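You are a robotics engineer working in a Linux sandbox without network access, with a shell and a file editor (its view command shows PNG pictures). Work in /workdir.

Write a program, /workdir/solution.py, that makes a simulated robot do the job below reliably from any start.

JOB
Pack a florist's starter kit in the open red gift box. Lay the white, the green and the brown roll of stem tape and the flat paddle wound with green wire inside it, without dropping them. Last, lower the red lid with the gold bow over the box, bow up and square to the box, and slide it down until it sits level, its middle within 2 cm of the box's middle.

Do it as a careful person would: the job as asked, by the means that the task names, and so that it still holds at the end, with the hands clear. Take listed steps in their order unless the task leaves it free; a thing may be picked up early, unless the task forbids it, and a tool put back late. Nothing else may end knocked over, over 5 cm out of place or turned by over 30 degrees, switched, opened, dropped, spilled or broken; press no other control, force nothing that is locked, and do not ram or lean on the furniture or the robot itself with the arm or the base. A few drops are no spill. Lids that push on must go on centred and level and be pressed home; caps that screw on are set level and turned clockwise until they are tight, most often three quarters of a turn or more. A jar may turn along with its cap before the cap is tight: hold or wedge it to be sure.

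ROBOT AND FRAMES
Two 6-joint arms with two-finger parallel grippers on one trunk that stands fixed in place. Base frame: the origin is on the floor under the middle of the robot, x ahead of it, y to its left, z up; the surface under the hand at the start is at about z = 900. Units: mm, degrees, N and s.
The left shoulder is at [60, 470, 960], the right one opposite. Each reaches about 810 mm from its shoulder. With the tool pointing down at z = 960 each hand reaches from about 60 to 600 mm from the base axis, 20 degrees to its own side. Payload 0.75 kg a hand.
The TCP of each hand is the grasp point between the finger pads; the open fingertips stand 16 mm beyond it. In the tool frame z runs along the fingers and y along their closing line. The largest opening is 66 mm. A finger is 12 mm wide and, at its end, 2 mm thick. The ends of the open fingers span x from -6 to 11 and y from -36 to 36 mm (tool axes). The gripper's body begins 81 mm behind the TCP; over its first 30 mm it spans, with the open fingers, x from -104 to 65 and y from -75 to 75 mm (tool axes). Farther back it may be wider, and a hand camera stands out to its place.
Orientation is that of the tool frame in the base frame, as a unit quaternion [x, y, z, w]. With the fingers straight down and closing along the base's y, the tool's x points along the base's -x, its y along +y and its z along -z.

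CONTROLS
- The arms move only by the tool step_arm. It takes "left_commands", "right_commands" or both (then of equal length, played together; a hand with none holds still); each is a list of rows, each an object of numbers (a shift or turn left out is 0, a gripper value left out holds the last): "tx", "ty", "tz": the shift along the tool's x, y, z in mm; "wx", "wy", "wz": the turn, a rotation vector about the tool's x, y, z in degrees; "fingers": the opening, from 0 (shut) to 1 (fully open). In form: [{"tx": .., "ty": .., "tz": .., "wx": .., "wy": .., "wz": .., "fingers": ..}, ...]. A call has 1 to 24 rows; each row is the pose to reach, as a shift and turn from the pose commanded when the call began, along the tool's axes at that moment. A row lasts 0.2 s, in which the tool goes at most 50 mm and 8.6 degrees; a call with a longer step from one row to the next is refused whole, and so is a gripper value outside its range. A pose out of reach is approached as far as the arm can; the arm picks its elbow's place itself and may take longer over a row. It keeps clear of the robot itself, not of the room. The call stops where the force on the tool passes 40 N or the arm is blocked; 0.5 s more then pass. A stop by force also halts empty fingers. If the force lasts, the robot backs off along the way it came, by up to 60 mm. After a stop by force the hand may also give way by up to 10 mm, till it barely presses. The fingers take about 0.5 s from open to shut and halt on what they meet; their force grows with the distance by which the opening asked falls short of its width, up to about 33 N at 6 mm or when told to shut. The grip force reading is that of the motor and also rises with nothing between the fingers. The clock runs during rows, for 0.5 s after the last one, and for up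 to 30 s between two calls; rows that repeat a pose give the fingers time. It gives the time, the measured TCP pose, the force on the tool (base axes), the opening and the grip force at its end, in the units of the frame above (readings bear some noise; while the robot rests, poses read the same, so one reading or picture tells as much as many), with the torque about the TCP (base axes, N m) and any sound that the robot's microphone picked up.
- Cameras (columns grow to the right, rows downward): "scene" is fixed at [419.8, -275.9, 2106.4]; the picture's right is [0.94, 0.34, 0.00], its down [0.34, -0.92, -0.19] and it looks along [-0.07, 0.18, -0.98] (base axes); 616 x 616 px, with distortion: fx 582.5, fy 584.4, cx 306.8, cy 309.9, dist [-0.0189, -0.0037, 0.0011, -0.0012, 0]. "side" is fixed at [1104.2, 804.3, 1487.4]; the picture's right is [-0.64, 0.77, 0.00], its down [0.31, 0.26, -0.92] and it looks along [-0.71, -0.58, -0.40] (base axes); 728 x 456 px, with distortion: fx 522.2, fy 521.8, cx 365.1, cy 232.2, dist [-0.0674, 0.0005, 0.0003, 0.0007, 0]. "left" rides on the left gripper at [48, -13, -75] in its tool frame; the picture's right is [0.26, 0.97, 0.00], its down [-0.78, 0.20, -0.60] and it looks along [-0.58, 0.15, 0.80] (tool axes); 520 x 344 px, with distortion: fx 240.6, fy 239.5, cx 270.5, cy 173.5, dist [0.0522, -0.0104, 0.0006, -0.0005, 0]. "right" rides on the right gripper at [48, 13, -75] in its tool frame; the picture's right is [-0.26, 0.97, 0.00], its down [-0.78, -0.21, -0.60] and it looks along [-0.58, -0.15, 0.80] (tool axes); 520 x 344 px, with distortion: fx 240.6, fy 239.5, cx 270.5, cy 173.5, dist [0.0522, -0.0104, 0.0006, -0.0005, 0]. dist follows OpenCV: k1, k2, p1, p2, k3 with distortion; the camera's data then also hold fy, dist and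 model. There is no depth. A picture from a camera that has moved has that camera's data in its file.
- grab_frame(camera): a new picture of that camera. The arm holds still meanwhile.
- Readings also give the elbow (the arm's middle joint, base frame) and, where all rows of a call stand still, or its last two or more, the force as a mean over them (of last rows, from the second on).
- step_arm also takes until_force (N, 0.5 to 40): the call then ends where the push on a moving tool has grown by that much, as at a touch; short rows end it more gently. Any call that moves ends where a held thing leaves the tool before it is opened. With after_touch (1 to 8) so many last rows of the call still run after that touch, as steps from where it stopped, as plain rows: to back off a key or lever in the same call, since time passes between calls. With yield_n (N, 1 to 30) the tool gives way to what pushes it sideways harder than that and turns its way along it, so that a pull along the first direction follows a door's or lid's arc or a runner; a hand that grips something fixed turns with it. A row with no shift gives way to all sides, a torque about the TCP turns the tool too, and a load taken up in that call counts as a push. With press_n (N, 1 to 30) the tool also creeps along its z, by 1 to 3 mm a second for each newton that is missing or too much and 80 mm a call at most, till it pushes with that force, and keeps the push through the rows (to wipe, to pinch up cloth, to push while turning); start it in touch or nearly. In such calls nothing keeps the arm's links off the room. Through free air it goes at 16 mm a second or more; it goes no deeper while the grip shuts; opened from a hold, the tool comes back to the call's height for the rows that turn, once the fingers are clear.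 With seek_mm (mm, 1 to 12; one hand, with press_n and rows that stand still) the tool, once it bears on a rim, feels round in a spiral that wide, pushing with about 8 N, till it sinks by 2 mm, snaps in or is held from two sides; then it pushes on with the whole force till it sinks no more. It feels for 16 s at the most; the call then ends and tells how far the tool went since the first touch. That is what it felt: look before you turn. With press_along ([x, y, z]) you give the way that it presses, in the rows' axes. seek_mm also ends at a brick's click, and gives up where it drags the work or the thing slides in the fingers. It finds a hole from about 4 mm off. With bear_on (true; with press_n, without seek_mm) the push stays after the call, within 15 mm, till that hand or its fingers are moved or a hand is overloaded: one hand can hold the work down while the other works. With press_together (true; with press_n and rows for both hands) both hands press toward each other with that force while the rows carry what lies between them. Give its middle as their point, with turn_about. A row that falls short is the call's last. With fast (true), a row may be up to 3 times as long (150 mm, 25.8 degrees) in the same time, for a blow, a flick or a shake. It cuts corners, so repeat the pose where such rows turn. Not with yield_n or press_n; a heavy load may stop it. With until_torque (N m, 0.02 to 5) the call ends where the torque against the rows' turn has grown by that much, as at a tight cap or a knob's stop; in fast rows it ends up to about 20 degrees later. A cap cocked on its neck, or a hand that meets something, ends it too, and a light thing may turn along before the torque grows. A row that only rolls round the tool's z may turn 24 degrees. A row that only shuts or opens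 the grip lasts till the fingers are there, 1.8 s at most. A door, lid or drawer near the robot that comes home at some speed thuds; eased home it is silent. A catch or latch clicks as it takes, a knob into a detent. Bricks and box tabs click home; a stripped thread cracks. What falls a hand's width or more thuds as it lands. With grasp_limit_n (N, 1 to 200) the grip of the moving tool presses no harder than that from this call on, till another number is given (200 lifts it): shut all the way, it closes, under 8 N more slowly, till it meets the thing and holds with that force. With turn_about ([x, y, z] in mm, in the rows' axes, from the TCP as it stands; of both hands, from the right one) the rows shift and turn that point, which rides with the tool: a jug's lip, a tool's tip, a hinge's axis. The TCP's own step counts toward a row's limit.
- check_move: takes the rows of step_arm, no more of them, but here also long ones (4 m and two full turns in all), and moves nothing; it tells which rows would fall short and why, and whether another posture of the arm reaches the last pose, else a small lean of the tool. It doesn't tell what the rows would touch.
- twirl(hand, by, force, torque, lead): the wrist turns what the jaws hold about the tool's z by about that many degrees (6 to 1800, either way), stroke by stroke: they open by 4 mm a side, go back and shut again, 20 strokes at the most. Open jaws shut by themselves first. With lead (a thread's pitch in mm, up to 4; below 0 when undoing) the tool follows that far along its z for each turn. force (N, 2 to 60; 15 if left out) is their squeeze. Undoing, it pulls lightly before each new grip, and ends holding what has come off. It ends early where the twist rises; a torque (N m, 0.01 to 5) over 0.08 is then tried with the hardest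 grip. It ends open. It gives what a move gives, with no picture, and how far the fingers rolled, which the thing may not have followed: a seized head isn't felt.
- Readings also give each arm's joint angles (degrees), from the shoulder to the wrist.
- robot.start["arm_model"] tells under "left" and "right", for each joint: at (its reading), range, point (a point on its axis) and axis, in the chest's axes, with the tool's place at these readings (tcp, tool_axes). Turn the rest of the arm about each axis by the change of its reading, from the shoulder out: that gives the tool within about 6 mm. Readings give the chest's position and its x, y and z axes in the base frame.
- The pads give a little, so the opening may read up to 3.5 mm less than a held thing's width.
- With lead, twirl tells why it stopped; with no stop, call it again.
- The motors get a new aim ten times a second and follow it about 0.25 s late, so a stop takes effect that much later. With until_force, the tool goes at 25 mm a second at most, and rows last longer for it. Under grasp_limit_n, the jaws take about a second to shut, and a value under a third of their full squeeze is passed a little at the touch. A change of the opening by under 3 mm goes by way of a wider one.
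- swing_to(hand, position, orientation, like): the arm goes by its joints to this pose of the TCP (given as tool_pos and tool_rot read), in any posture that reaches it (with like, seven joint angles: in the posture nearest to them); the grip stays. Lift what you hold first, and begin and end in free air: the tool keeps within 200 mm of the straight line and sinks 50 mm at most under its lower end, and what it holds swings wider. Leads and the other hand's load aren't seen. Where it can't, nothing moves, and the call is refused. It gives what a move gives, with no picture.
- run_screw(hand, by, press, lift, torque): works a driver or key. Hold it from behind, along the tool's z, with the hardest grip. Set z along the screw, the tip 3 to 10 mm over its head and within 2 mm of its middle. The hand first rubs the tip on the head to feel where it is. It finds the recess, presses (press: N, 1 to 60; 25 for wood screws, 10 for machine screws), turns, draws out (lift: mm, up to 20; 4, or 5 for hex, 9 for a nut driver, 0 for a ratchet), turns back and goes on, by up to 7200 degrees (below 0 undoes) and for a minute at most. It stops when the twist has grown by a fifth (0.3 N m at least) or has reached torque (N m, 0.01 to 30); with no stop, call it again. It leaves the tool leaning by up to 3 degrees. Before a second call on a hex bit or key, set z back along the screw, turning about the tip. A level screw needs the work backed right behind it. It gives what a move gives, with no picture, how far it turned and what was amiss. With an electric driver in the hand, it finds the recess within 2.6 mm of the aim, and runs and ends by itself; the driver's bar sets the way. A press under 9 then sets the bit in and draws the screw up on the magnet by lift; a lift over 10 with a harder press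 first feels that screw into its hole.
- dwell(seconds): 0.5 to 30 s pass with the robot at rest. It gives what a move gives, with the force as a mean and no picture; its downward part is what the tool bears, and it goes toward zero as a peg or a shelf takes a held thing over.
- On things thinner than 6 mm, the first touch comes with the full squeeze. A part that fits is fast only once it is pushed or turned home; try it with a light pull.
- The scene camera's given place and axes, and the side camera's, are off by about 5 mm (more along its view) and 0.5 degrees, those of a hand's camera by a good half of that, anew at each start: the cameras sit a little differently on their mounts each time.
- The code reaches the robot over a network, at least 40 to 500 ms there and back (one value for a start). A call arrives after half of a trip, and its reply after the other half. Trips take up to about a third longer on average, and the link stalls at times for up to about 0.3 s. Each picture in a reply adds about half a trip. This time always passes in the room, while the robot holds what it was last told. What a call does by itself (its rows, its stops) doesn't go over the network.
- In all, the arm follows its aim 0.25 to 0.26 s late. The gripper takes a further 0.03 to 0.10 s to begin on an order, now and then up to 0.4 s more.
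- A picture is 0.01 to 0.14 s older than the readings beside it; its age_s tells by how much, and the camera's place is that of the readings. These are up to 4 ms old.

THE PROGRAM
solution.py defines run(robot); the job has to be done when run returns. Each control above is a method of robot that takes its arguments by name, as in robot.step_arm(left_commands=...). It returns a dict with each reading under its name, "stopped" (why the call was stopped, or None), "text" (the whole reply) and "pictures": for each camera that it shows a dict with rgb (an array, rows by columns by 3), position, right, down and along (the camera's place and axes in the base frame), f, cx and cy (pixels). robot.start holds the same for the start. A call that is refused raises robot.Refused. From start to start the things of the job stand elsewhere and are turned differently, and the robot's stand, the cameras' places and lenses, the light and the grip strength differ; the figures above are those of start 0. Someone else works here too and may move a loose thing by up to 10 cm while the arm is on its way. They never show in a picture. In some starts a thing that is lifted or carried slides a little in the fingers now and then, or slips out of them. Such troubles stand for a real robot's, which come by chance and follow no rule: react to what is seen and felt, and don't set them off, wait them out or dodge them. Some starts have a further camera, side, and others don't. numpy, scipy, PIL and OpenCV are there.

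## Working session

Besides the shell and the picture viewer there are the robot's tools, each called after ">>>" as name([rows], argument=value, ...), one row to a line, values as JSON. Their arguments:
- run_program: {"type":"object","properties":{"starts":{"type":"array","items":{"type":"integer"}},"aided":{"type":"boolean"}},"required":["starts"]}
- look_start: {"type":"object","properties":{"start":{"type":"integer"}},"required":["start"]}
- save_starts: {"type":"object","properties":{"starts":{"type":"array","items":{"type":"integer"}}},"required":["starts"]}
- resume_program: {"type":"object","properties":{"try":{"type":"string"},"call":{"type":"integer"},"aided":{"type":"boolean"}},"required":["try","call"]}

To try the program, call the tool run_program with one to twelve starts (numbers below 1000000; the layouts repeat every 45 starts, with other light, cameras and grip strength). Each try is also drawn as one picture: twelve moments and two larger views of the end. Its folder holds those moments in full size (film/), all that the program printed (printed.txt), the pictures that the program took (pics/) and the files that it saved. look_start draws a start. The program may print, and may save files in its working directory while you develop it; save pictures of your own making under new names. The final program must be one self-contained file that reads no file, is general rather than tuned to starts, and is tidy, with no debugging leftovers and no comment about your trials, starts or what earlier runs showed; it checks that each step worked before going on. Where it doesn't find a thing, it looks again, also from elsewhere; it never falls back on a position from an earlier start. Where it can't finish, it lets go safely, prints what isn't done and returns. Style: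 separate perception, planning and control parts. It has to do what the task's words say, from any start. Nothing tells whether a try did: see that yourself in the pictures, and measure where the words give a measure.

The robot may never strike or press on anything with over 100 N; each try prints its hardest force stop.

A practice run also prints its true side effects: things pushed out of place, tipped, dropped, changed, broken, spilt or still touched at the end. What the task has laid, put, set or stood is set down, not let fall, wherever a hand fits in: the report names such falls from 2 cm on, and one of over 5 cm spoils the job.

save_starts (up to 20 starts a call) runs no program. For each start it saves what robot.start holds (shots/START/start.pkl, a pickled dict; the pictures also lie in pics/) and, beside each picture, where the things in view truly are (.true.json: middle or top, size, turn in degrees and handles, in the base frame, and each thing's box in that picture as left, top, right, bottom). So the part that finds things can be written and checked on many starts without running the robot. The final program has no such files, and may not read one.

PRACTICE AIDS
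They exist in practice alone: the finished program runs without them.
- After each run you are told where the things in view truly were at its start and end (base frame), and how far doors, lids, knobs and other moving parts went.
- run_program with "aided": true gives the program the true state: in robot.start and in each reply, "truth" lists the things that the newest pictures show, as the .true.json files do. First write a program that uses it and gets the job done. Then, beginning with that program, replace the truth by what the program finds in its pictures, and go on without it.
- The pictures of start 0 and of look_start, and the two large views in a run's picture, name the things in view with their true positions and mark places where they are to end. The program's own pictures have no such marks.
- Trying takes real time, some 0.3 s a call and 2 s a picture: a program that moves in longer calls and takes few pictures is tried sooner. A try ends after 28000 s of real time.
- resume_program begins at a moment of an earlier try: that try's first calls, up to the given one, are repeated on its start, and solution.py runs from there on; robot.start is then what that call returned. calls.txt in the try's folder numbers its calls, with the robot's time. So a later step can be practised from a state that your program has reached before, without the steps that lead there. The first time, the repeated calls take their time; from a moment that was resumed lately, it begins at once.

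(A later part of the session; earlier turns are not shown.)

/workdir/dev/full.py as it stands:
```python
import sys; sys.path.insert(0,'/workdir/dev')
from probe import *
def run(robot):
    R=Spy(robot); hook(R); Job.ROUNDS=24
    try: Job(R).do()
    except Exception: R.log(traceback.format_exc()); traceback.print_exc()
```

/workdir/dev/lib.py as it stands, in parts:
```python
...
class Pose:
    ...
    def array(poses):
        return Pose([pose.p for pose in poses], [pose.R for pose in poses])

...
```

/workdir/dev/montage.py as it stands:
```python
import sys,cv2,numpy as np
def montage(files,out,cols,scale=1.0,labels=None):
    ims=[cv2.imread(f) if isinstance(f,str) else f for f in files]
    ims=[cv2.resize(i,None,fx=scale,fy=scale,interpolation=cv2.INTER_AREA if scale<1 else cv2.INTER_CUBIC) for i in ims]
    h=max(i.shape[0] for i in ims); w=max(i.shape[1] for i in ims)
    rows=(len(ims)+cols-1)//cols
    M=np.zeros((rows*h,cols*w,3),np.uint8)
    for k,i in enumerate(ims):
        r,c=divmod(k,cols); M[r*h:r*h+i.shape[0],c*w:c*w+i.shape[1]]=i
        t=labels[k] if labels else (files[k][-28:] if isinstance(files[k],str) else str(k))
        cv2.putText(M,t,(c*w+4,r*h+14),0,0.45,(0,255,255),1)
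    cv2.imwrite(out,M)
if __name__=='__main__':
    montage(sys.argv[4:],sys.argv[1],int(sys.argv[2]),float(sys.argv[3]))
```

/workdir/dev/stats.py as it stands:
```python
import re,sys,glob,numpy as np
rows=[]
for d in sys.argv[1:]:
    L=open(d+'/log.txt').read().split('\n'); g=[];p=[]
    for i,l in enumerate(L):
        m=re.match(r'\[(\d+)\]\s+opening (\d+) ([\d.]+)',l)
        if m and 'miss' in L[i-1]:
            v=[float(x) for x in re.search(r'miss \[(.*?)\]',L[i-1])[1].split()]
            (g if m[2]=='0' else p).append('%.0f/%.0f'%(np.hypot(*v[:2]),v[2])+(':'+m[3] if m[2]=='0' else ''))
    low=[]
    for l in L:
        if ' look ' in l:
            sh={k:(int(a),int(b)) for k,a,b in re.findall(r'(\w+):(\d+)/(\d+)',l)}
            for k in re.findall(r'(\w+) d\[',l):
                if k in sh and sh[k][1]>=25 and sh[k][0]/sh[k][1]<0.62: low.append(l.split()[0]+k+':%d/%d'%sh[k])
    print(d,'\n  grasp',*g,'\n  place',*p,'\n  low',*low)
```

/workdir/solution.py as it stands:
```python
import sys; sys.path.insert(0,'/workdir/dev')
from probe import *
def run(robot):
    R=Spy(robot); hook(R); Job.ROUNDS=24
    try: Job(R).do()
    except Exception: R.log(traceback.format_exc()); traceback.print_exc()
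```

>>> run_program(starts=[3,18], aided=true)

```text
start 3: the program ran to its end; ended at 370 s after 149 calls; force stops 0; side effects: none; picture: runs/014_start3/film.png
truly, at the start (base frame, mm): stem tape middle [457.0, 183.0, 906.0], turned -70.0 degrees; gift box top [481.0, -58.0, 904.0], turned 4.0 degrees; stem tape middle [323.0, 75.0, 906.0], turned -18.0 degrees; stem tape middle [325.0, -41.0, 906.0], turned -38.0 degrees; paddle of florist wire middle [312.0, -192.0, 909.0], turned 104.0 degrees; box lid middle [502.0, -361.0, 926.0], turned -87.0 degrees; gift box middle [481.0, -58.0, 936.0], turned 4.0 degrees
truly, at the end (base frame, mm): stem tape middle [481.0, -34.0, 910.0], turned -122.0 degrees; gift box top [481.0, -56.0, 904.0], turned 4.0 degrees; stem tape middle [480.0, -41.0, 923.0], turned -72.0 degrees; stem tape middle [480.0, -43.0, 936.0], turned -126.0 degrees; paddle of florist wire middle [482.0, -46.0, 952.0], turned 34.0 degrees; box lid middle [481.0, -57.0, 972.0], turned -176.0 degrees; gift box middle [481.0, -56.0, 936.0], turned 4.0 degrees
Setback: the white roll isn't where it was expected.
The kit is in the box and the lid is on.

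start 18: the program ran to its end; ended at 477 s after 220 calls; force stops 0; side effects: none; picture: runs/014_start18/film.png
truly, at the start (base frame, mm): stem tape middle [715.0, 318.0, 906.0], turned 24.0 degrees; gift box top [595.0, 120.0, 904.0], turned -90.0 degrees; stem tape middle [449.0, 397.0, 906.0], turned 115.0 degrees; stem tape middle [399.0, 229.0, 906.0], turned -72.0 degrees; paddle of florist wire middle [418.0, 14.0, 909.0], turned 41.0 degrees; box lid middle [681.0, -89.0, 926.0], turned 89.0 degrees; gift box middle [595.0, 120.0, 936.0], turned -90.0 degrees
truly, at the end (base frame, mm): stem tape middle [577.0, 113.0, 910.0], turned 37.0 degrees; gift box top [597.0, 114.0, 904.0], turned -90.0 degrees; stem tape middle [585.0, 111.0, 923.0], turned 129.0 degrees; stem tape middle [583.0, 105.0, 936.0], turned -59.0 degrees; paddle of florist wire middle [586.0, 113.0, 952.0], turned 136.0 degrees; box lid middle [597.0, 113.0, 972.0], turned -179.0 degrees; gift box middle [597.0, 114.0, 936.0], turned -90.0 degrees
truly, parts that move: leaf shine spray trigger turns from 0 (shut) to 20 (open) degrees: -0 at the start, -0 to -0 on the way, -0 at the end
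Setback: the fingers don't get down at the white roll.
The kit is in the box and the lid is on.
```

```bash
cd /workdir; cut -c1-230 runs/014_start18/log.txt | head -150
```

```text
[5] survey box(603.0 117.8 900.0 y0.4 t0.0)T(595 120 z900-972 y-90 t0) lid(689.4 -90.5 900.0 y89.7 t0.0)T(681 -89 z900-952 y89 t0) white(720.5 316.7 900.0 y-0.0 t0.0)T(715 318 z900-913 y24 t0) green(454.3 391.5 900.0 y-0.0 t0.0)T(
[7] look box:238/255 lid:12/12 paddle:56/58 c2 dh [6.1 -1.3 -0.4 -0.6 0.2 3.9]
[11] look box:272/278 lid:38/40 white:25/25 paddle:33/36 c1 dh [8.9 -4.5 1.8 -0.4 -0.1 -0.0]
[13] === PLAN white roll left lean 32 final False merit -1.9 end (570.0 315.0 900.0 y0.0 t0.0) stretch 576 436 4s
[16] look white:87/87 c1 dh [-0.5 -0.4 -1.8 0.0 0.1 -0.0] white d[1.4 0.9 0.0 -0.0 0.0 -0.0] (721.9 317.6 900.0 y-0.0 t0.0) T(715 318 z900-913 y24 t0)
[17]   miss [-1.1 0.6 0.1 0.0 0.1 0.1] F [-29.4 6.0 -4.9] w 38.8
[18] look white:187/187 c2 dh [0.1 -0.4 1.5 -0.0 0.2 0.0] white d[-0.5 0.2 -0.0 0.0 -0.0 -0.0] (721.4 317.8 900.0 y-0.0 t0.0) T(715 318 z900-913 y24 t0)
[19]   miss [-0.5 -0.7 -0.5 -0.1 -0.1 -0.2] F [33.4 -7.6 2.0] w 38.8
[20] look white:180/184 c0 dh [-0.1 -0.1 0.2 0.1 0.1 -0.0] white d[0.2 0.1 -0.0 -0.0 -0.0 0.0] (721.6 317.9 900.0 y0.0 t0.0) T(715 318 z900-913 y24 t0)
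[21]   miss [-0.6 0.1 -7.6 0.1 0.2 0.0] F [29.7 -8.0 2.2] w 38.8
[21] TROUBLE the fingers don't get down at the white roll
[21] PRINT Setback: the fingers don't get down at the white roll.
[25] survey
[25] === PLAN white roll left lean 32 final False merit -4.3 end (570.0 315.0 900.0 y0.0 t0.0) stretch 575 436 4s
[28] look white:84/84 c0 dh [-0.2 -0.2 -0.3 -0.0 -0.0 -0.0] white d[1.1 0.9 0.0 0.0 0.0 -0.0] (721.6 317.6 900.0 y0.0 t0.0) T(715 318 z900-913 y24 t0)
[29]   miss [0.7 -0.2 1.6 -0.1 -0.0 0.1] F [6.3 -1.0 6.7] w 38.8
[30] look white:188/188 c0 dh [0.1 -0.0 0.0 -0.0 0.0 0.0] white d[-0.3 0.0 -0.0 0.0 -0.0 -0.0] (721.3 317.6 900.0 y-0.0 t0.0) T(715 318 z900-913 y24 t0)
[31]   miss [-0.2 0.3 1.4 0.2 -0.3 -0.1] F [5.2 -1.8 6.4] w 38.8
[32] look white:186/187 c0 dh [-0.0 -0.0 0.2 0.1 0.1 -0.0] white d[0.1 -0.1 -0.0 -0.0 -0.0 0.0] (721.4 317.6 900.0 y0.0 t0.0) T(715 318 z900-913 y24 t0)
[33]   miss [-0.0 -0.7 -0.0 0.1 -0.1 -0.1] F [8.0 -1.1 5.0] w 38.8
[34]   opening 0 23.3
[35]   miss [0.1 -0.1 -0.8 0.1 0.2 -0.1] F [-1.2 -0.2 -8.0] w 23.2
[36] look white:174/179 c1 dh [0.0 0.0 0.0 0.0 0.0 0.0] white d[0.5 1.3 -0.1 -0.6 -0.3 -1.1] (720.9 319.0 925.7 y1.3 t0.6) T(714 319 z926-940 y22 t1) box d[0.0 0.0 0.0 0.0 0.0 0.0] (603.0 117.8 900.0 y0.4 t0.0) T(595 120 z900-972 
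[38] look box:121/122 white:169/180 c0 dh [0.8 -0.2 0.8 -0.1 -0.1 -0.0] white d[-0.1 -0.1 0.2 -0.4 -0.5 -0.3] (570.8 314.2 1005.6 y0.4 t1.0) T(564 315 z1005-1019 y21 t1) box d[-0.1 0.0 -0.0 0.0 0.0 0.1] (603.0 117.9 900.0 y0.5 t0.
[39]   miss [0.6 -0.2 1.0 0.1 -0.1 -0.1] F [2.5 -1.8 5.1] w 23.1
[40]   miss [-1.1 0.2 -3.2 0.4 0.4 -0.2] F [0.7 -0.8 10.8] w 23.1
[41]   opening 39 39.1
[42]   miss [-0.4 0.1 -2.0 0.2 0.2 -0.1] F [-0.7 0.4 -9.9] w 39.0
[43] look box:63/63 white:158/158 c1 dh [0.2 -0.3 -0.1 -0.1 -0.1 -0.0] white d[1.0 -1.5 0.0 -0.0 -0.0 0.0] (571.0 313.5 900.0 y0.0 t0.0) T(565 315 z900-913 y23 t0)
[46] survey
[46] === PLAN white roll left lean 22 final True merit 3.2 end (582.1 117.7 903.5 y0.4 t0.0) stretch 475 570 0s
[48] look box:50/50 white:128/128 c0 dh [-0.1 -0.1 -0.4 -0.0 -0.1 -0.0] white d[0.5 0.7 0.0 0.0 0.0 -0.0] (571.5 313.0 900.0 y-15.0 t0.0) T(565 315 z900-913 y23 t0)
[49]   miss [0.2 0.6 1.0 -0.1 0.1 0.3] F [4.3 -1.4 6.4] w 39.0
[50] look box:18/18 white:190/190 c0 dh [0.1 -0.2 0.0 0.0 0.1 -0.0] white d[-0.1 0.3 0.0 -0.0 -0.0 0.0] (571.4 313.3 900.0 y-15.0 t0.0) T(565 315 z900-913 y23 t0)
[51]   miss [0.8 0.6 0.6 -0.1 0.0 0.1] F [3.6 -0.9 7.6] w 39.0
[52] look white:194/195 c0 dh [0.1 -0.1 0.3 0.0 0.1 -0.0] white d[-0.0 0.2 -0.0 -0.0 -0.0 0.0] (571.4 313.5 900.0 y-15.0 t0.0) T(565 315 z900-913 y23 t0)
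[53]   miss [0.2 0.1 0.8 -0.1 -0.1 -0.0] F [3.3 -1.8 5.9] w 39.0
[54]   opening 0 22.4
[55]   miss [-0.7 -0.6 -0.4 0.1 0.2 -0.1] F [-0.4 0.1 -9.6] w 22.4
[56] look box:11/11 white:179/188 c0 dh [0.0 -0.1 0.1 -0.0 -0.0 -0.0] white d[0.2 0.2 -0.1 0.2 -0.1 0.2] (572.0 314.2 925.6 y-15.2 t0.3) T(566 316 z926-939 y22 t0) box d[-0.0 0.1 -0.0 -0.0 -0.0 -0.0] (603.0 117.9 900.0 y0.4 t0.0) 
[58] look box:136/152 lid:11/14 white:159/189 c4 dh [-0.7 0.0 1.0 0.2 -0.2 0.0] white d[-0.0 -0.1 0.1 0.3 -0.5 -0.6] (583.0 117.4 1005.2 y1.2 t6.3) T(575 120 z1000-1021 y37 t5) box d[-0.2 -0.1 -0.0 0.0 0.0 -0.4] (602.9 117.8 900.0
[59]   miss [0.7 0.9 1.3 0.2 -0.0 0.1] F [4.1 -4.2 6.8] w 22.4
[60]   miss [-0.2 0.6 -3.3 0.3 0.3 -0.0] F [14.4 -12.7 14.9] w 22.3
[61]   opening 39 39.1
[62]   miss [-0.2 0.9 -0.2 0.1 -0.0 -0.2] F [-23.7 17.5 -7.8] w 39.1
[63] look box:100/130 white:175/179 c15 dh [-0.0 3.0 -1.2 0.4 0.3 -0.1] white d[1.6 -0.9 0.0 0.0 -0.0 -0.0] (583.5 116.8 903.5 y-0.0 t0.0) T(576 115 z904-917 y36 t0)
[67] survey box(604.3 113.7 900.0 y0.7 t0.0)T(597 116 z900-972 y-90 t0) white(584.9 112.5 903.5 y0.7 t0.0)T(576 115 z904-917 y36 t0)
[67] === PLAN green roll left lean 32 final True merit 4.6 end (590.3 113.6 916.6 y0.7 t0.0) stretch 316 553 3s
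[69] look box:25/25 green:86/92 c5 dh [-0.5 -1.0 1.1 -0.1 -0.2 -0.1] green d[1.1 4.1 -0.0 -0.0 0.0 -0.0] (455.4 395.6 900.0 y-15.0 t0.0) T(449 397 z900-913 y115 t0)
[70]   miss [0.1 0.1 0.5 -0.1 -0.2 0.1] F [0.9 -0.3 6.0] w 39.1
[71] look green:179/191 c1 dh [0.2 -0.2 -1.0 0.1 -0.0 0.0] green d[-1.1 -0.0 0.0 -0.0 0.0 -0.0] (454.3 395.5 900.0 y-15.0 t0.0) T(449 397 z900-913 y115 t0)
[72]   miss [0.4 -0.6 0.2 -0.1 -0.2 0.2] F [2.1 -1.7 7.6] w 39.1
[73] look green:172/184 c0 dh [-0.0 -0.1 0.0 0.1 -0.1 0.0] green d[-0.0 0.5 0.0 -0.0 0.0 0.0] (454.3 396.0 900.0 y-15.0 t0.0) T(449 397 z900-913 y115 t0)
[74]   miss [-0.3 0.2 -0.3 -0.3 0.1 -0.0] F [2.3 0.8 8.2] w 39.1
[75]   opening 0 23.1
[76]   miss [-0.3 -0.5 -1.6 -0.0 0.2 0.1] F [-0.2 0.9 -10.6] w 23.1
[77] look green:153/173 c0 dh [0.0 0.0 0.0 0.0 0.0 0.0] green d[0.5 -0.1 -0.2 0.3 0.0 -0.2] (454.1 396.6 926.5 y-15.1 t0.4) T(448 398 z927-940 y113 t0) box d[0.0 0.0 0.0 0.0 0.0 0.0] (604.3 113.7 900.0 y0.7 t0.0) T(597 116 z900-97
[79] look box:125/149 lid:30/33 white:16/16 green:160/177 c5 dh [-0.1 -0.6 1.0 -0.2 -0.4 0.1] green d[-0.0 -0.1 0.2 0.2 -0.8 0.3] (590.4 111.7 1004.0 y0.4 t1.2) T(582 114 z1003-1017 y129 t1) box d[-0.2 0.3 -0.0 0.0 0.0 -0.6] (604.
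[80]   miss [0.2 0.2 1.9 -0.1 -0.2 0.1] F [3.3 -3.9 5.2] w 23.0
[81]   miss [-0.8 0.9 -2.6 0.0 0.1 0.1] F [9.6 -9.3 13.2] w 23.2
[82]   opening 39 39.1
[83]   miss [0.4 0.5 -1.9 0.2 0.1 0.1] F [-0.9 1.0 -8.7] w 39.2
[84] look box:114/121 white:1/6 green:159/163 c1 dh [0.3 0.4 -0.5 0.1 0.0 -0.0] green d[1.2 -1.7 0.0 -0.0 -0.0 -0.0] (591.3 112.2 916.6 y0.1 t0.0) T(584 113 z917-930 y129 t0)
[88] survey
[88] === PLAN brown roll left lean 32 final True merit 4.6 end (590.8 106.3 929.7 y-14.4 t0.0) stretch 334 551 3s
[90] look box:249/271 brown:84/91 paddle:28/29 c3 dh [0.3 -1.0 0.2 0.0 0.3 0.3] brown d[0.3 1.7 -0.0 -0.0 0.0 0.0] (406.5 225.8 900.0 y-30.0 t0.0) T(399 229 z900-913 y-72 t0)
[91]   miss [0.1 0.7 0.1 -0.1 -0.2 -0.1] F [1.5 -2.1 6.4] w 39.2
[92] look box:250/270 brown:167/190 c1 dh [-0.2 -0.3 -0.4 0.0 -0.1 0.1] brown d[-0.9 0.1 0.0 -0.0 -0.0 -0.0] (405.6 226.0 900.0 y-30.0 t0.0) T(399 229 z900-913 y-72 t0)
[93]   miss [0.6 -0.3 0.6 -0.2 -0.1 -0.2] F [1.5 -0.4 7.5] w 39.2
[94] look box:181/191 brown:147/185 c0 dh [0.4 -0.2 -0.1 0.0 0.0 0.1] brown d[0.2 -0.3 -0.0 -0.0 0.0 0.0] (405.8 225.7 900.0 y-30.0 t0.0) T(399 229 z900-913 y-72 t0)
[95]   miss [-0.1 -0.4 -0.5 0.2 0.1 -0.1] F [1.5 -0.9 7.6] w 39.2
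[96]   opening 0 22.6
[97]   miss [-0.5 -0.1 -1.8 -0.0 0.2 -0.1] F [0.8 -0.4 -10.4] w 22.7
[98] look box:164/181 brown:126/175 c2 dh [0.1 -0.1 0.8 0.0 -0.1 0.0] brown d[0.6 0.9 -0.0 -0.4 -0.8 -0.7] (406.6 226.7 927.3 y-29.1 t1.1) T(399 231 z927-940 y-75 t0) box d[-0.1 0.0 -0.0 -0.0 -0.0 -0.0] (604.7 113.5 900.0 y0.6 t0.
[100] look box:124/129 lid:27/33 green:42/42 brown:163/180 c2 dh [-0.4 0.0 0.4 -0.2 -0.1 -0.0] brown d[0.3 0.2 -0.2 0.1 -0.0 0.0] (589.4 107.4 1002.7 y-14.6 t0.3) T(581 110 z1002-1016 y-60 t0) box d[0.2 -0.3 0.0 0.0 0.0 -0.0] (604
[101]   miss [0.6 1.1 1.1 0.0 -0.1 0.1] F [4.1 -3.1 6.0] w 22.4
[102]   miss [0.0 1.5 -2.8 0.4 0.4 0.2] F [11.1 -9.8 13.5] w 22.4
[103]   opening 39 39.6
[104]   miss [-0.1 -0.7 -2.2 0.1 0.3 -0.1] F [-1.6 0.6 -8.4] w 39.6
[105] look box:164/179 lid:10/10 green:7/15 brown:146/152 c1 dh [0.4 0.1 -0.3 -0.1 0.0 0.1] brown d[0.1 -2.0 0.0 -0.0 -0.0 0.0] (591.2 104.0 929.7 y-14.4 t0.0) T(583 106 z930-943 y-60 t0)
[109] survey
[109] === PLAN paddle right lean 25 final False merit 2.1 end (360.0 -35.0 900.0 y120.0 t0.0) stretch 535 513 5s
[112] look box:444/464 lid:31/31 brown:16/16 paddle:92/104 c5 dh [-3.1 1.3 -1.5 0.5 0.7 -0.1] paddle d[-0.0 -0.2 -0.0 0.0 -0.0 0.3] (426.9 9.8 900.0 y41.4 t0.0) T(418 14 z900-918 y41 t0)
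[113]   miss [-0.0 -0.1 -0.2 -0.1 -0.3 -0.1] F [1.9 3.9 6.2] w 64.2
[114] look box:437/477 lid:6/7 paddle:123/134 c1 dh [-0.3 -0.1 0.2 0.0 -0.2 -0.1] paddle d[-0.3 0.1 0.0 0.0 -0.0 0.1] (426.6 9.9 900.0 y41.4 t0.0) T(418 14 z900-918 y41 t0)
[115]   miss [-0.5 0.3 0.0 -0.0 0.0 0.1] F [1.4 2.6 6.6] w 64.2
[116] look box:433/478 paddle:138/155 c0 dh [0.2 0.3 0.5 0.0 -0.0 -0.0] paddle d[-0.2 -0.0 0.0 -0.0 0.0 -0.1] (426.4 9.8 900.0 y41.3 t0.0) T(418 14 z900-918 y41 t0)
[117]   miss [-0.0 0.7 0.5 -0.1 0.0 0.3] F [2.2 3.1 6.7] w 64.2
[118]   opening 0 49.3
[119]   miss [-0.3 -0.3 3.6 0.6 -0.3 0.2] F [-0.2 0.9 -9.8] w 49.3
[120] look box:279/299 paddle:172/193 c1 dh [0.1 -0.0 0.5 -0.0 0.1 0.0] paddle d[0.0 -0.3 -0.7 0.4 0.3 0.3] (426.6 9.4 922.5 y40.7 t1.1) T(419 13 z921-940 y40 t1) box d[-0.1 0.0 -0.0 0.0 -0.0 -0.2] (604.7 113.4 900.0 y0.5 t0.0) T(
[122] look box:66/66 paddle:138/188 c2 dh [-0.3 0.1 0.1 0.1 0.1 0.0] paddle d[-0.6 0.3 1.9 -2.1 -1.1 -0.2] (359.0 -35.5 999.5 y121.1 t2.1) T(351 -33 z999-1018 y120 t0) box d[0.1 -0.0 -0.0 -0.0 -0.0 0.1] (604.8 113.3 900.0 y0.6 t0.
[123]   miss [-0.2 0.6 1.6 0.2 -0.1 0.1] F [3.7 1.5 5.5] w 49.3
[124]   miss [0.0 -0.8 -3.2 -0.2 0.1 0.1] F [4.3 1.6 10.4] w 49.2
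[125]   opening 64 64.3
[126]   miss [-0.0 -0.5 -0.3 0.2 0.3 0.0] F [-0.1 -0.4 -8.0] w 64.3
[127] look box:22/23 paddle:119/122 c1 dh [-0.1 0.1 -0.8 0.0 -0.2 -0.1] paddle d[0.9 -0.5 0.0 0.0 0.0 -0.6] (360.9 -35.5 900.0 y119.4 t0.0) T(351 -31 z900-918 y119 t0)
[131] survey
[131] === PLAN paddle left lean 32 final True merit 5.3 end (592.0 111.4 942.8 y-44.3 t0.0) stretch 489 555 0s
[134] look lid:30/31 paddle:93/95 c1 dh [-0.1 -0.4 -0.6 -0.0 -0.1 -0.2] paddle d[-1.2 0.6 0.0 -0.0 -0.0 -0.1] (359.9 -34.9 900.0 y-61.1 t0.0) T(351 -31 z900-918 y119 t0)
[135]   miss [-0.5 -1.1 1.4 -0.1 0.1 -0.0] F [2.9 -3.1 6.2] w 64.2
[136] look lid:13/13 paddle:123/129 c1 dh [0.0 -0.2 -0.5 -0.1 -0.1 -0.1] paddle d[-0.8 0.5 0.0 0.0 -0.0 -0.1] (359.1 -34.5 900.0 y-61.2 t0.0) T(351 -31 z900-918 y119 t0)
[137]   miss [-0.2 -0.1 1.0 -0.0 0.3 -0.0] F [2.8 -2.6 6.7] w 64.2
[138] look lid:14/14 paddle:155/168 c3 dh [-0.1 0.3 1.2 -0.1 0.2 0.0] paddle d[0.5 -1.3 -0.0 0.0 0.0 0.1] (359.6 -35.8 900.0 y-61.1 t0.0) T(351 -31 z900-918 y119 t0)
[139]   miss [1.5 0.0 1.5 0.1 -0.7 -0.4] F [1.9 -1.0 6.2] w 64.2
[140]   opening 0 49.4
[141]   miss [0.9 0.3 1.4 -0.1 -0.1 -0.0] F [-0.2 -0.1 -10.2] w 49.4
[142] look paddle:179/197 c1 dh [0.0 0.0 0.0 0.0 0.0 0.0] paddle d[-0.0 -1.4 0.3 -0.0 0.2 -0.1] (357.4 -37.0 923.4 y-60.9 t0.3) T(349 -32 z924-942 y119 t0) box d[0.0 0.0 0.0 0.0 0.0 0.0] (604.8 113.3 900.0 y0.7 t0.0) T(597 116 z90
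[144] look box:134/142 lid:41/47 brown:0/1 paddle:161/201 c0 dh [-0.0 -0.0 0.1 -0.0 0.0 -0.1] paddle d[-0.4 -0.1 1.0 -0.0 -0.5 0.0] (593.1 110.7 1001.1 y-44.1 t0.3) T(585 114 z1001-1019 y135 t0) box d[-0.2 -0.1 0.0 -0.0 -0.0 -0.0]
[145]   miss [-0.7 -0.7 1.4 0.1 0.0 -0.1] F [24.3 -15.1 2.4] w 49.4
[146]   miss [-1.7 -0.9 -2.2 0.2 0.2 -0.2] F [6.9 -2.6 10.1] w 49.4
[147]   opening 64 64.0
[148]   miss [0.0 0.3 -3.0 -0.2 0.2 -0.1] F [-0.8 2.1 -8.5] w 64.5
[149] look box:236/247 lid:72/81 brown:8/16 paddle:111/113 c2 dh [0.7 0.6 0.2 -0.1 0.1 0.0] paddle d[2.2 1.9 0.0 -0.0 -0.0 -0.2] (594.0 113.3 942.8 y-44.5 t0.0) T(586 115 z943-961 y136 t0)
[153] survey
[153] === PLAN lid None 0s
[153] === PULL lid right lean 40 final False merit -29.5 end (578.1 -157.7 900.0 y89.7 t0.0) stretch 546 420 2s
[156] look box:127/130 lid:192/197 c0 dh [0.2 -0.1 -0.1 0.1 0.1 0.0] lid d[0.1 -1.3 -0.0 -0.0 -0.0 -0.0] (689.6 -91.8 900.0 y89.7 t0.0) T(681 -89 z900-952 y89 t0)
[157]   miss [-0.5 0.7 -0.0 -0.0 -0.3 -0.1] F [3.2 2.8 6.1] w 0.0
[158] look box:27/28 lid:97/104 c0 dh [-0.2 -0.3 -0.1 -0.0 -0.1 0.0] lid d[-0.2 -0.6 -0.0 -0.0 0.0 -0.1] (689.4 -92.4 900.0 y89.6 t0.0) T(681 -89 z900-952 y89 t0)
[159]   miss [0.1 0.4 0.3 0.1 -0.1 -0.2] F [3.5 0.9 6.3] w 0.0
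[160] look box:1/1 lid:104/117 c0 dh [0.1 0.0 0.3 0.1 0.1 -0.0] lid d[-0.6 -0.1 -0.0 -0.0 -0.0 0.3] (688.8 -92.6 900.0 y89.8 t0.0) T(681 -89 z900-952 y89 t0)
[161]   miss [-2.3 -1.7 -10.2 -0.8 1.0 0.0] F [12.3 5.9 14.4] w 0.0
[162]   miss [-2.2 -1.9 -11.8 -1.1 1.5 0.0] F [15.1 9.4 3.5] w 0.0
[163]   miss [0.2 -0.8 -0.6 -0.3 0.0 0.1] F [0.2 0.5 -8.7] w 0.0
[166] survey lid(600.1 -145.3 900.0 y89.3 t0.0)T(591 -143 z900-952 y89 t0)
[166] === PLAN lid right lean 55 final False merit -3.9 end (465.0 -105.0 900.0 y120.0 t0.0) stretch 569 547 4s
[169] look box:393/403 lid:108/109 paddle:17/21 c2 dh [-0.5 0.6 -0.2 0.1 -0.4 0.2] lid d[1.1 -2.6 -0.0 -0.0 0.0 0.3] (601.1 -147.9 900.0 y89.6 t0.0) T(591 -143 z900-952 y89 t0)
[170]   miss [-0.6 0.5 2.6 0.6 0.2 0.3] F [-5.4 -1.1 3.1] w 41.8
[171] look box:179/191 lid:227/252 c1 dh [0.1 -0.0 -0.4 -0.0 0.2 -0.0] lid d[-0.1 2.3 -0.0 -0.0 -0.0 -0.4] (601.0 -145.6 900.0 y89.2 t0.0) T(591 -143 z900-952 y89 t0)
[172]   miss [0.2 0.2 2.6 0.4 -0.0 0.1] F [6.5 0.6 5.4] w 41.8
[173] look box:83/83 lid:273/322 c1 dh [0.0 0.1 0.6 -0.0 -0.0 -0.0] lid d[-0.3 0.3 -0.0 -0.0 0.0 -0.2] (600.7 -145.3 900.0 y89.0 t0.0) T(591 -143 z900-952 y89 t0)
[174]   miss [0.1 0.6 1.7 0.5 -0.0 0.0] F [4.5 0.7 5.7] w 41.8
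[175]   opening 0 15.3
[176]   miss [0.0 0.4 1.7 0.3 -0.1 0.1] F [-1.2 0.6 -9.0] w 15.3
[177] look box:7/20 lid:197/273 c0 dh [0.0 -0.0 -0.0 0.0 -0.0 0.0] lid d[0.3 0.1 -0.8 0.3 0.2 0.2] (600.6 -146.6 923.4 y88.5 t0.5) T(591 -144 z923-976 y89 t0) box d[-0.0 0.0 0.0 -0.0 0.0 -0.0] (604.5 113.1 900.0 y0.8 t0.0) T(597 1
[179] look lid:210/271 c0 dh [0.0 0.0 0.0 0.0 0.0 0.0] lid d[0.0 0.2 -0.3 -0.3 -0.0 -0.5] (465.1 -105.6 1001.9 y120.3 t0.1) T(456 -103 z1001-1054 y120 t0) box d[0.0 0.0 0.0 0.0 0.0 0.0] (604.5 113.1 900.0 y0.8 t0.0) T(597 116 z900
[180]   miss [0.4 0.6 2.5 0.2 0.3 -0.2] F [3.7 1.2 5.5] w 15.3
[181]   miss [-0.5 0.1 -3.0 -0.2 0.2 0.0] F [8.9 1.4 11.4] w 15.3
[182]   opening 42 42.4
[183]   miss [0.0 -0.2 1.8 0.2 0.4 0.2] F [0.2 -0.3 -7.2] w 42.4
[184] look box:94/108 lid:181/222 paddle:5/6 c6 dh [-0.4 -2.4 0.6 0.2 0.3 -0.1] lid d[0.3 -0.6 -0.0 -0.0 0.0 -0.1] (465.3 -105.6 900.0 y119.9 t0.0) T(458 -101 z900-952 y120 t0)
[188] survey
[188] === PLAN lid left lean 55 final True merit 4.5 end (604.5 113.1 972.1 y0.8 t0.0) stretch 538 549 0s
[191] look lid:107/116 c0 dh [-0.1 0.0 -0.2 0.2 -0.0 0.0] lid d[0.4 -0.2 0.0 -0.0 0.0 -0.4] (467.3 -104.4 900.0 y-59.9 t0.0) T(458 -101 z900-952 y120 t0)
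[192]   miss [0.1 0.2 0.8 -0.2 -0.2 -0.3] F [2.0 -3.4 6.4] w 42.3
[193] look lid:252/268 c1 dh [0.0 -0.0 0.7 -0.1 0.0 0.0] lid d[-0.2 -0.3 -0.0 0.0 -0.0 0.2] (467.1 -104.6 900.0 y-59.7 t0.0) T(458 -101 z900-952 y120 t0)
[194]   miss [-0.7 -1.2 1.1 -0.0 -0.0 0.0] F [2.5 -4.5 5.7] w 42.3
[195] look lid:326/340 c0 dh [0.0 -0.0 -0.1 0.0 0.0 -0.0] lid d[-0.0 0.5 0.0 -0.0 -0.0 -0.1] (467.1 -104.2 900.0 y-59.8 t0.0) T(458 -101 z900-952 y120 t0)
[196]   miss [-0.6 -0.9 1.1 -0.2 -0.3 0.0] F [3.6 -3.3 6.4] w 42.3
```

View /workdir/runs/014_start18/film.png

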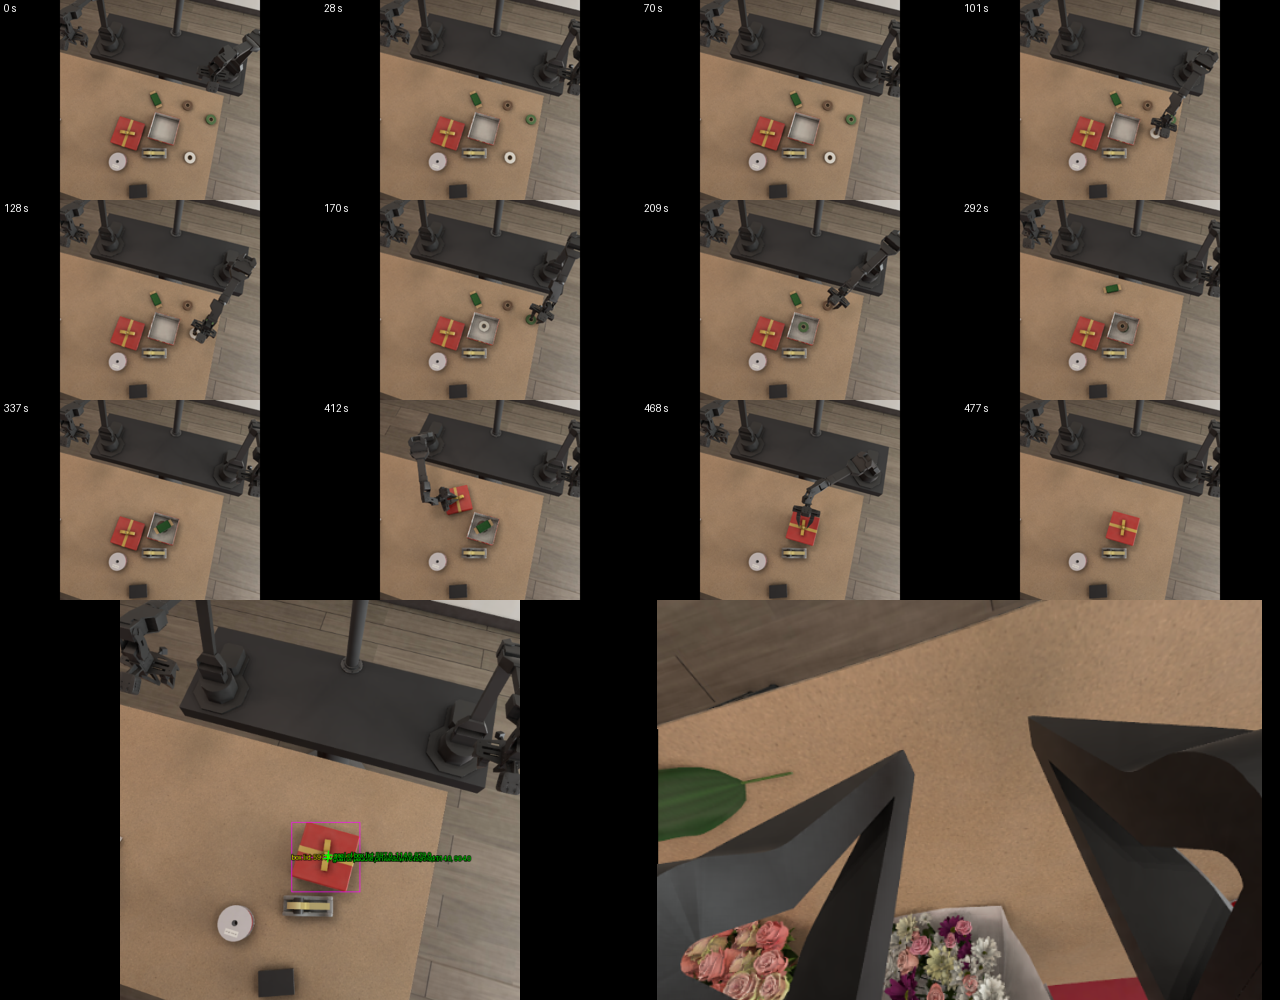

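```bash
cd /workdir; python - <<'E'
import json,numpy as np
np.set_printoptions(precision=2,suppress=True,linewidth=200)
for l in open('runs/014_start18/lag.txt'):
    d=json.loads(l)
    if 14<=d['n']<=34 or 58<=d['n']<=62:
        print(d['n'],d['rows'],'mv',np.array(d['after'])-d['before'],'lag',np.array(d['lag']),'last',np.array(d['last']),'F',d['F'], 'el %.1f'%d['after'][2])
E
cut -c1-230 runs/014_start18/log.txt | tail -n +151; python dev/stats.py runs/014*; python dev/montage.py v/a.png 2 0.8 runs/014_start18/an/020_look.jpg runs/014_start18/an/032_look.jpg runs/014_start18/an/063_look.jpg runs/014_start18/an/160_look.jpg
```

```text
14 24 mv [-14.06  60.81 -50.29   9.36 -54.04 -13.12] lag [-0.07 -0.19 -0.46 -0.11  0.21  0.22] last [ 0.02  1.25  1.16 -0.44  1.41  0.45] F [0.8, 0.7, 5.0] el 32.7
15 4 mv [ 0.09  6.96 -3.11 -0.94  4.82  1.08] lag [ 0.2  -0.34 -0.89  0.    0.19  0.06] last [ 0.29  1.99 -1.14 -0.21  1.42  0.26] F [-29.6, 7.4, -7.2] el 29.6
17 4 mv [ 0.25  3.66 -0.39 -0.12 -0.37  0.22] lag [ 0.15 -0.74 -0.34  0.09 -0.52 -0.12] last [ 0.06  0.91 -1.13 -0.01 -0.06  0.02] F [-29.4, 6.0, -4.9] el 29.2
19 3 mv [ 0.05 -0.41  4.    0.63 -3.49 -0.91] lag [ 0.14 -3.34  0.76 -0.01 -0.95 -0.03] last [ 0.01 -0.17  1.45  0.16 -1.3  -0.27] F [33.4, -7.6, 2.0] el 33.2
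21 4 mv [ 0.05 -0.18  1.89 -0.13 -2.24 -0.1 ] lag [ 0.11 -3.14  1.09  0.2  -1.34 -0.42] last [ 0.01  0.03  0.68  0.02 -0.78 -0.09] F [29.7, -8.0, 2.2] el 35.1
22 24 mv [  9.19 -51.79  30.14  -5.81  38.52  11.68] lag [ 0.18 -1.87  0.3  -0.16  0.27  0.04] last [ 0.63 -2.77  2.52 -0.39  2.36  0.74] F [14.2, -2.2, 8.9] el 65.2
23 8 mv [  4.61 -20.47  18.11  -2.79  16.46   5.31] lag [ 0.11 -0.85 -0.04 -0.03  0.28 -0.01] last [0. 0. 0. 0. 0. 0.] F [7.7, -1.2, 6.3] el 83.3
26 24 mv [-13.71  61.44 -51.63   9.15 -53.05 -12.52] lag [-0.24 -0.61  0.35  0.14 -0.26 -0.09] last [ 0.02  1.24  1.21 -0.43  1.37  0.43] F [0.9, 0.4, 4.5] el 31.4
27 4 mv [-0.08  6.62 -2.21 -0.52  4.23  0.59] lag [ 0.19 -0.5  -0.75 -0.11  0.14  0.19] last [ 0.29  1.97 -1.07 -0.2   1.37  0.24] F [-28.8, 6.8, -6.7] el 29.2
29 4 mv [ 0.2   2.39  2.49  0.08 -2.18 -0.03] lag [ 0.16 -0.19 -0.59 -0.22  0.06  0.15] last [ 0.05  0.74  0.29 -0.01 -0.36 -0.  ] F [6.3, -1.0, 6.7] el 31.6
31 3 mv [ 0.04  0.52  1.96 -0.02 -2.29 -0.56] lag [ 0.12 -0.73  0.57  0.42 -0.76 -0.19] last [ 0.    0.09  0.77  0.09 -0.87 -0.2 ] F [5.2, -1.8, 6.4] el 33.6
33 4 mv [ 0.08  0.05  2.43  0.29 -2.68 -0.42] lag [ 0.01 -0.79  0.27  0.36 -0.58 -0.25] last [-0.01  0.02  0.62  0.13 -0.7  -0.13] F [8.0, -1.1, 5.0] el 36.0
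34 2 mv [-0.04  0.14 -0.14  0.15 -0.12 -0.34] lag [ 0.05 -0.94  0.41  0.21 -0.47  0.1 ] last [0. 0. 0. 0. 0. 0.] F [8.4, -2.0, 6.2] el 35.9
59 11 mv [ 0.19  5.18  5.9  -0.61 -4.99 -0.02] lag [ 0.2  -0.29 -0.26  0.02 -0.03  0.18] last [ 0.02  0.66  0.17 -0.05 -0.28  0.05] F [4.1, -4.2, 6.8] el 36.5
60 4 mv [ 0.04  0.04  2.29  0.36 -2.61 -0.75] lag [ 0.22 -0.04  0.07  0.17 -0.24 -0.09] last [ 0.02  0.11  0.53  0.1  -0.6  -0.17] F [14.4, -12.7, 14.9] el 38.8
61 2 mv [ 0.1   0.1  -0.1   0.19 -0.01 -0.3 ] lag [ 0.12 -0.14  0.17 -0.02 -0.23  0.21] last [0. 0. 0. 0. 0. 0.] F [-16.4, 12.0, 2.2] el 38.7
62 6 mv [-0.07  0.25 -9.11 -0.62  8.63  1.96] lag [ 0.19 -0.65 -0.34 -0.13 -0.17  0.34] last [-0.    2.74 -1.73 -0.09  1.53  0.39] F [-23.7, 17.5, -7.8] el 29.6
[197]   opening 0 15.4
[198]   miss [0.9 0.9 -0.7 0.1 -0.1 0.4] F [-0.1 1.0 -8.6] w 15.4
[199] look lid:269/288 c0 dh [0.0 0.0 0.0 0.0 0.0 0.0] lid d[0.1 1.4 0.2 -0.3 -0.0 -0.2] (467.3 -104.4 925.5 y-59.8 t0.1) T(458 -101 z925-978 y120 t0) box d[0.0 0.0 0.0 0.0 0.0 0.0] (604.5 113.1 900.0 y0.8 t0.0) T(597 116 z900-972
[202] look box:75/89 lid:402/451 c2 dh [-0.1 -0.8 -0.4 -0.1 0.0 0.3] lid d[-0.1 -0.2 0.3 0.2 0.0 -0.0] (596.7 117.7 1018.5 y1.0 t7.0) T(588 123 z1004-1085 y-179 t7) box d[0.1 -0.1 -0.0 0.0 0.0 -0.1] (604.6 113.0 900.0 y0.7 t0.0) T
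[203]   miss [0.5 0.3 1.6 0.2 -0.5 0.0] F [2.3 -3.0 5.4] w 15.4
[205] look box:29/66 lid:395/446 c2 dh [0.2 -0.4 -0.5 -0.1 0.1 0.2] lid d[-0.1 -0.3 0.1 0.2 0.5 0.1] (597.5 118.1 992.6 y0.8 t6.5) T(589 124 z977-1056 y-179 t7) box d[-0.4 -0.1 0.0 0.0 -0.0 0.0] (604.2 112.9 900.0 y0.8 t0.0) T(597
[206]   miss [0.2 0.5 1.9 0.2 -0.6 0.1] F [2.8 -2.4 6.4] w 15.4
[207]   miss [0.1 0.0 1.1 0.1 -0.4 -0.1] F [-15.1 17.0 -3.4] w 15.4
[208]   miss [0.6 0.4 0.9 0.1 -0.1 0.1] F [-16.8 18.7 -3.7] w 15.4
[209]   miss [0.9 1.3 0.1 0.2 -0.2 0.1] F [19.5 -18.6 0.9] w 15.4
[210]   miss [0.1 1.2 -1.5 0.0 0.1 0.1] F [3.0 -4.9 9.2] w 15.4
[212] look box:26/26 lid:379/440 c1 dh [-0.3 -0.5 -0.2 -0.0 -0.0 0.1] lid d[0.1 -0.0 -0.0 -0.2 0.4 -0.2] (603.8 111.1 944.8 y1.0 t0.3) T(597 114 z945-998 y-179 t0) box d[-0.0 1.0 0.0 -0.0 -0.0 0.4] (604.2 113.9 900.0 y1.1 t0.0) T(
[213]   opening 42 42.2
[214]   miss [0.2 1.4 -1.5 0.2 -0.3 0.1] F [-1.9 0.8 -9.4] w 42.3
[216] look lid:365/390 c1 dh [-0.0 -0.2 -0.2 -0.1 -0.0 -0.0] lid d[-0.0 -0.1 -2.0 -0.2 0.3 0.0] (603.8 109.7 944.1 y1.1 t0.4) T(597 113 z946-998 y-179 t0) box d[-0.0 -1.2 -0.0 0.0 0.0 0.0] (603.8 109.9 900.0 y1.0 t0.0) T(597 114 z
[220] survey
[220] PRINT The kit is in the box and the lid is on.
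runs/014_start18 
  grasp 1/-0:23.3 0/1:22.4 0/-0:23.1 0/-0:22.6 1/0:49.3 2/2:49.4 1/2:15.3 1/1:15.4 
  place 1/-3 1/-3 1/-3 2/-3 1/-3 2/-2 1/-3 
  low [205]box:29/66
runs/014_start3 
  grasp 1/-0:22.5 0/-0:22.2 0/1:22.0 1/0:49.1 2/1:15.5 
  place 1/-4 0/-2 1/-3 1/-2 
  low [17]white:1/207
```

View /workdir/v/a.png

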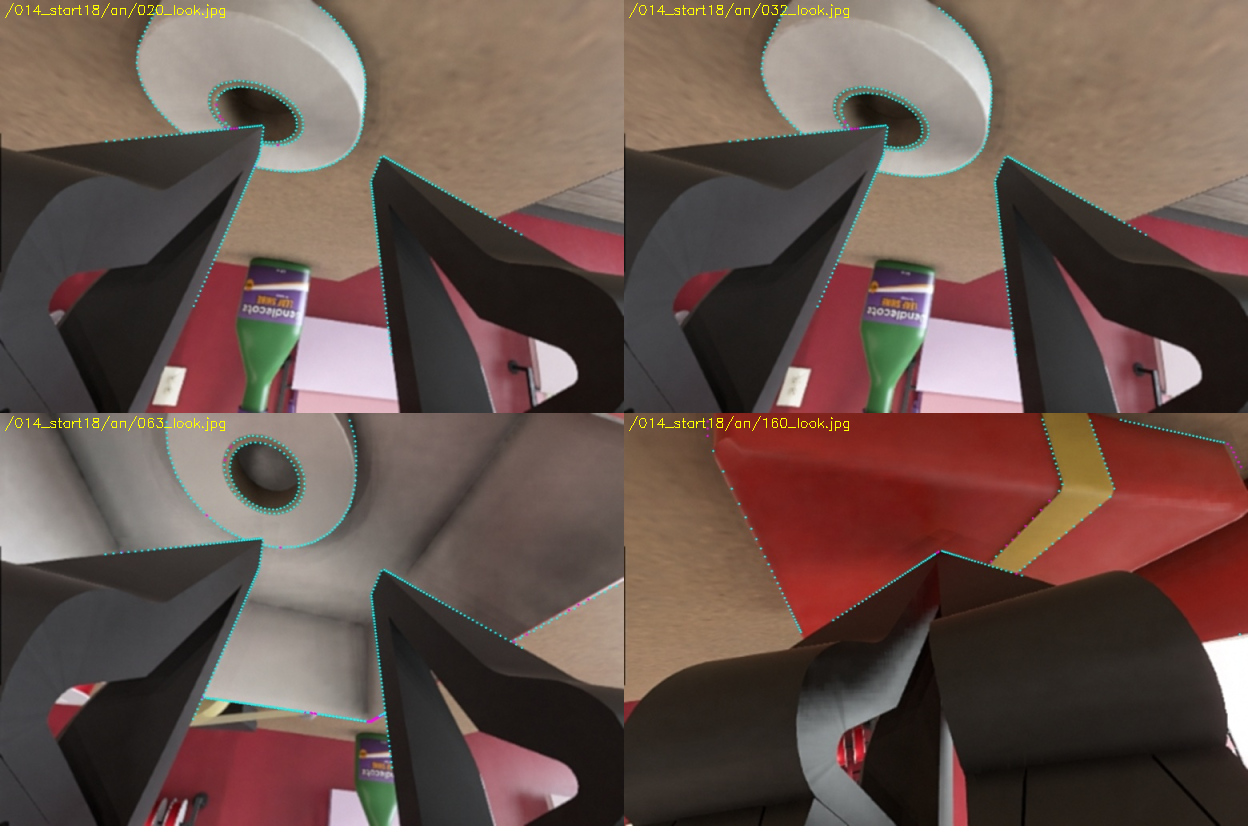

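```bash
cd /workdir; cat > src/0_head.py <<'E'
"""Packs three rolls of stem tape and a paddle of wire in the red gift box and puts the lid on.

Perception fits the outlines of simple shapes to the pictures. Planning picks the arm, the grip and
the place for each thing. Control moves the arms. The job checks each step and recovers from setbacks.
"""

E
cat > dev/final.sh <<'E'
cd /workdir; cat src/*.py > dev/lib.py; cp dev/lib.py solution.py
E
cat > dev/devmode.sh <<'E'
cd /workdir; cat src/*.py > dev/lib.py; cp dev/full.py solution.py
E
sh dev/final.sh; head -20 solution.py; python -c "import solution"; rm -rf __pycache__
```

```text
"""Packs three rolls of stem tape and a paddle of wire in the red gift box and puts the lid on.

Perception fits the outlines of simple shapes to the pictures. Planning picks the arm, the grip and
the place for each thing. Control moves the arms. The job checks each step and recovers from setbacks.
"""

import itertools
from collections import Counter
from contextlib import suppress
from dataclasses import dataclass

import cv2
import numpy as np
from scipy.linalg import block_diag
from scipy.spatial import ConvexHull
from scipy.spatial.transform import Rotation

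# ======================================================================================
# Geometry (mm and degrees, in the robot's base frame unless told otherwise)
# ======================================================================================
```

>>> run_program(starts=[19])

```text
start 19: the program ran to its end; ended at 325 s after 153 calls; force stops 0; side effects: none; picture: runs/015_start19/film.png
truly, at the start (base frame, mm): stem tape middle [580.0, 280.0, 906.0], turned -4.0 degrees; gift box top [568.0, 116.0, 904.0], turned 175.0 degrees; stem tape middle [442.0, 391.0, 906.0], turned -16.0 degrees; stem tape middle [320.0, 117.0, 906.0], turned -38.0 degrees; paddle of florist wire middle [308.0, -27.0, 909.0], turned 154.0 degrees; box lid middle [532.0, -187.0, 926.0], turned 44.0 degrees; gift box middle [568.0, 116.0, 936.0], turned 175.0 degrees
truly, at the end (base frame, mm): stem tape middle [550.0, 117.0, 910.0], turned 3.0 degrees; stem tape middle [555.0, 120.0, 923.0], turned -7.0 degrees; stem tape middle [555.0, 121.0, 936.0], turned 2.0 degrees; paddle of florist wire middle [563.0, 120.0, 952.0], turned 130.0 degrees; box lid middle [570.0, 118.0, 972.0], turned 175.0 degrees; gift box middle [570.0, 119.0, 936.0], turned 175.0 degrees
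The kit is in the box and the lid is on.
```

```bash
cd /workdir; cp solution.py dev/fallback_v2.py; sh dev/devmode.sh
```

```text
(no output)
```

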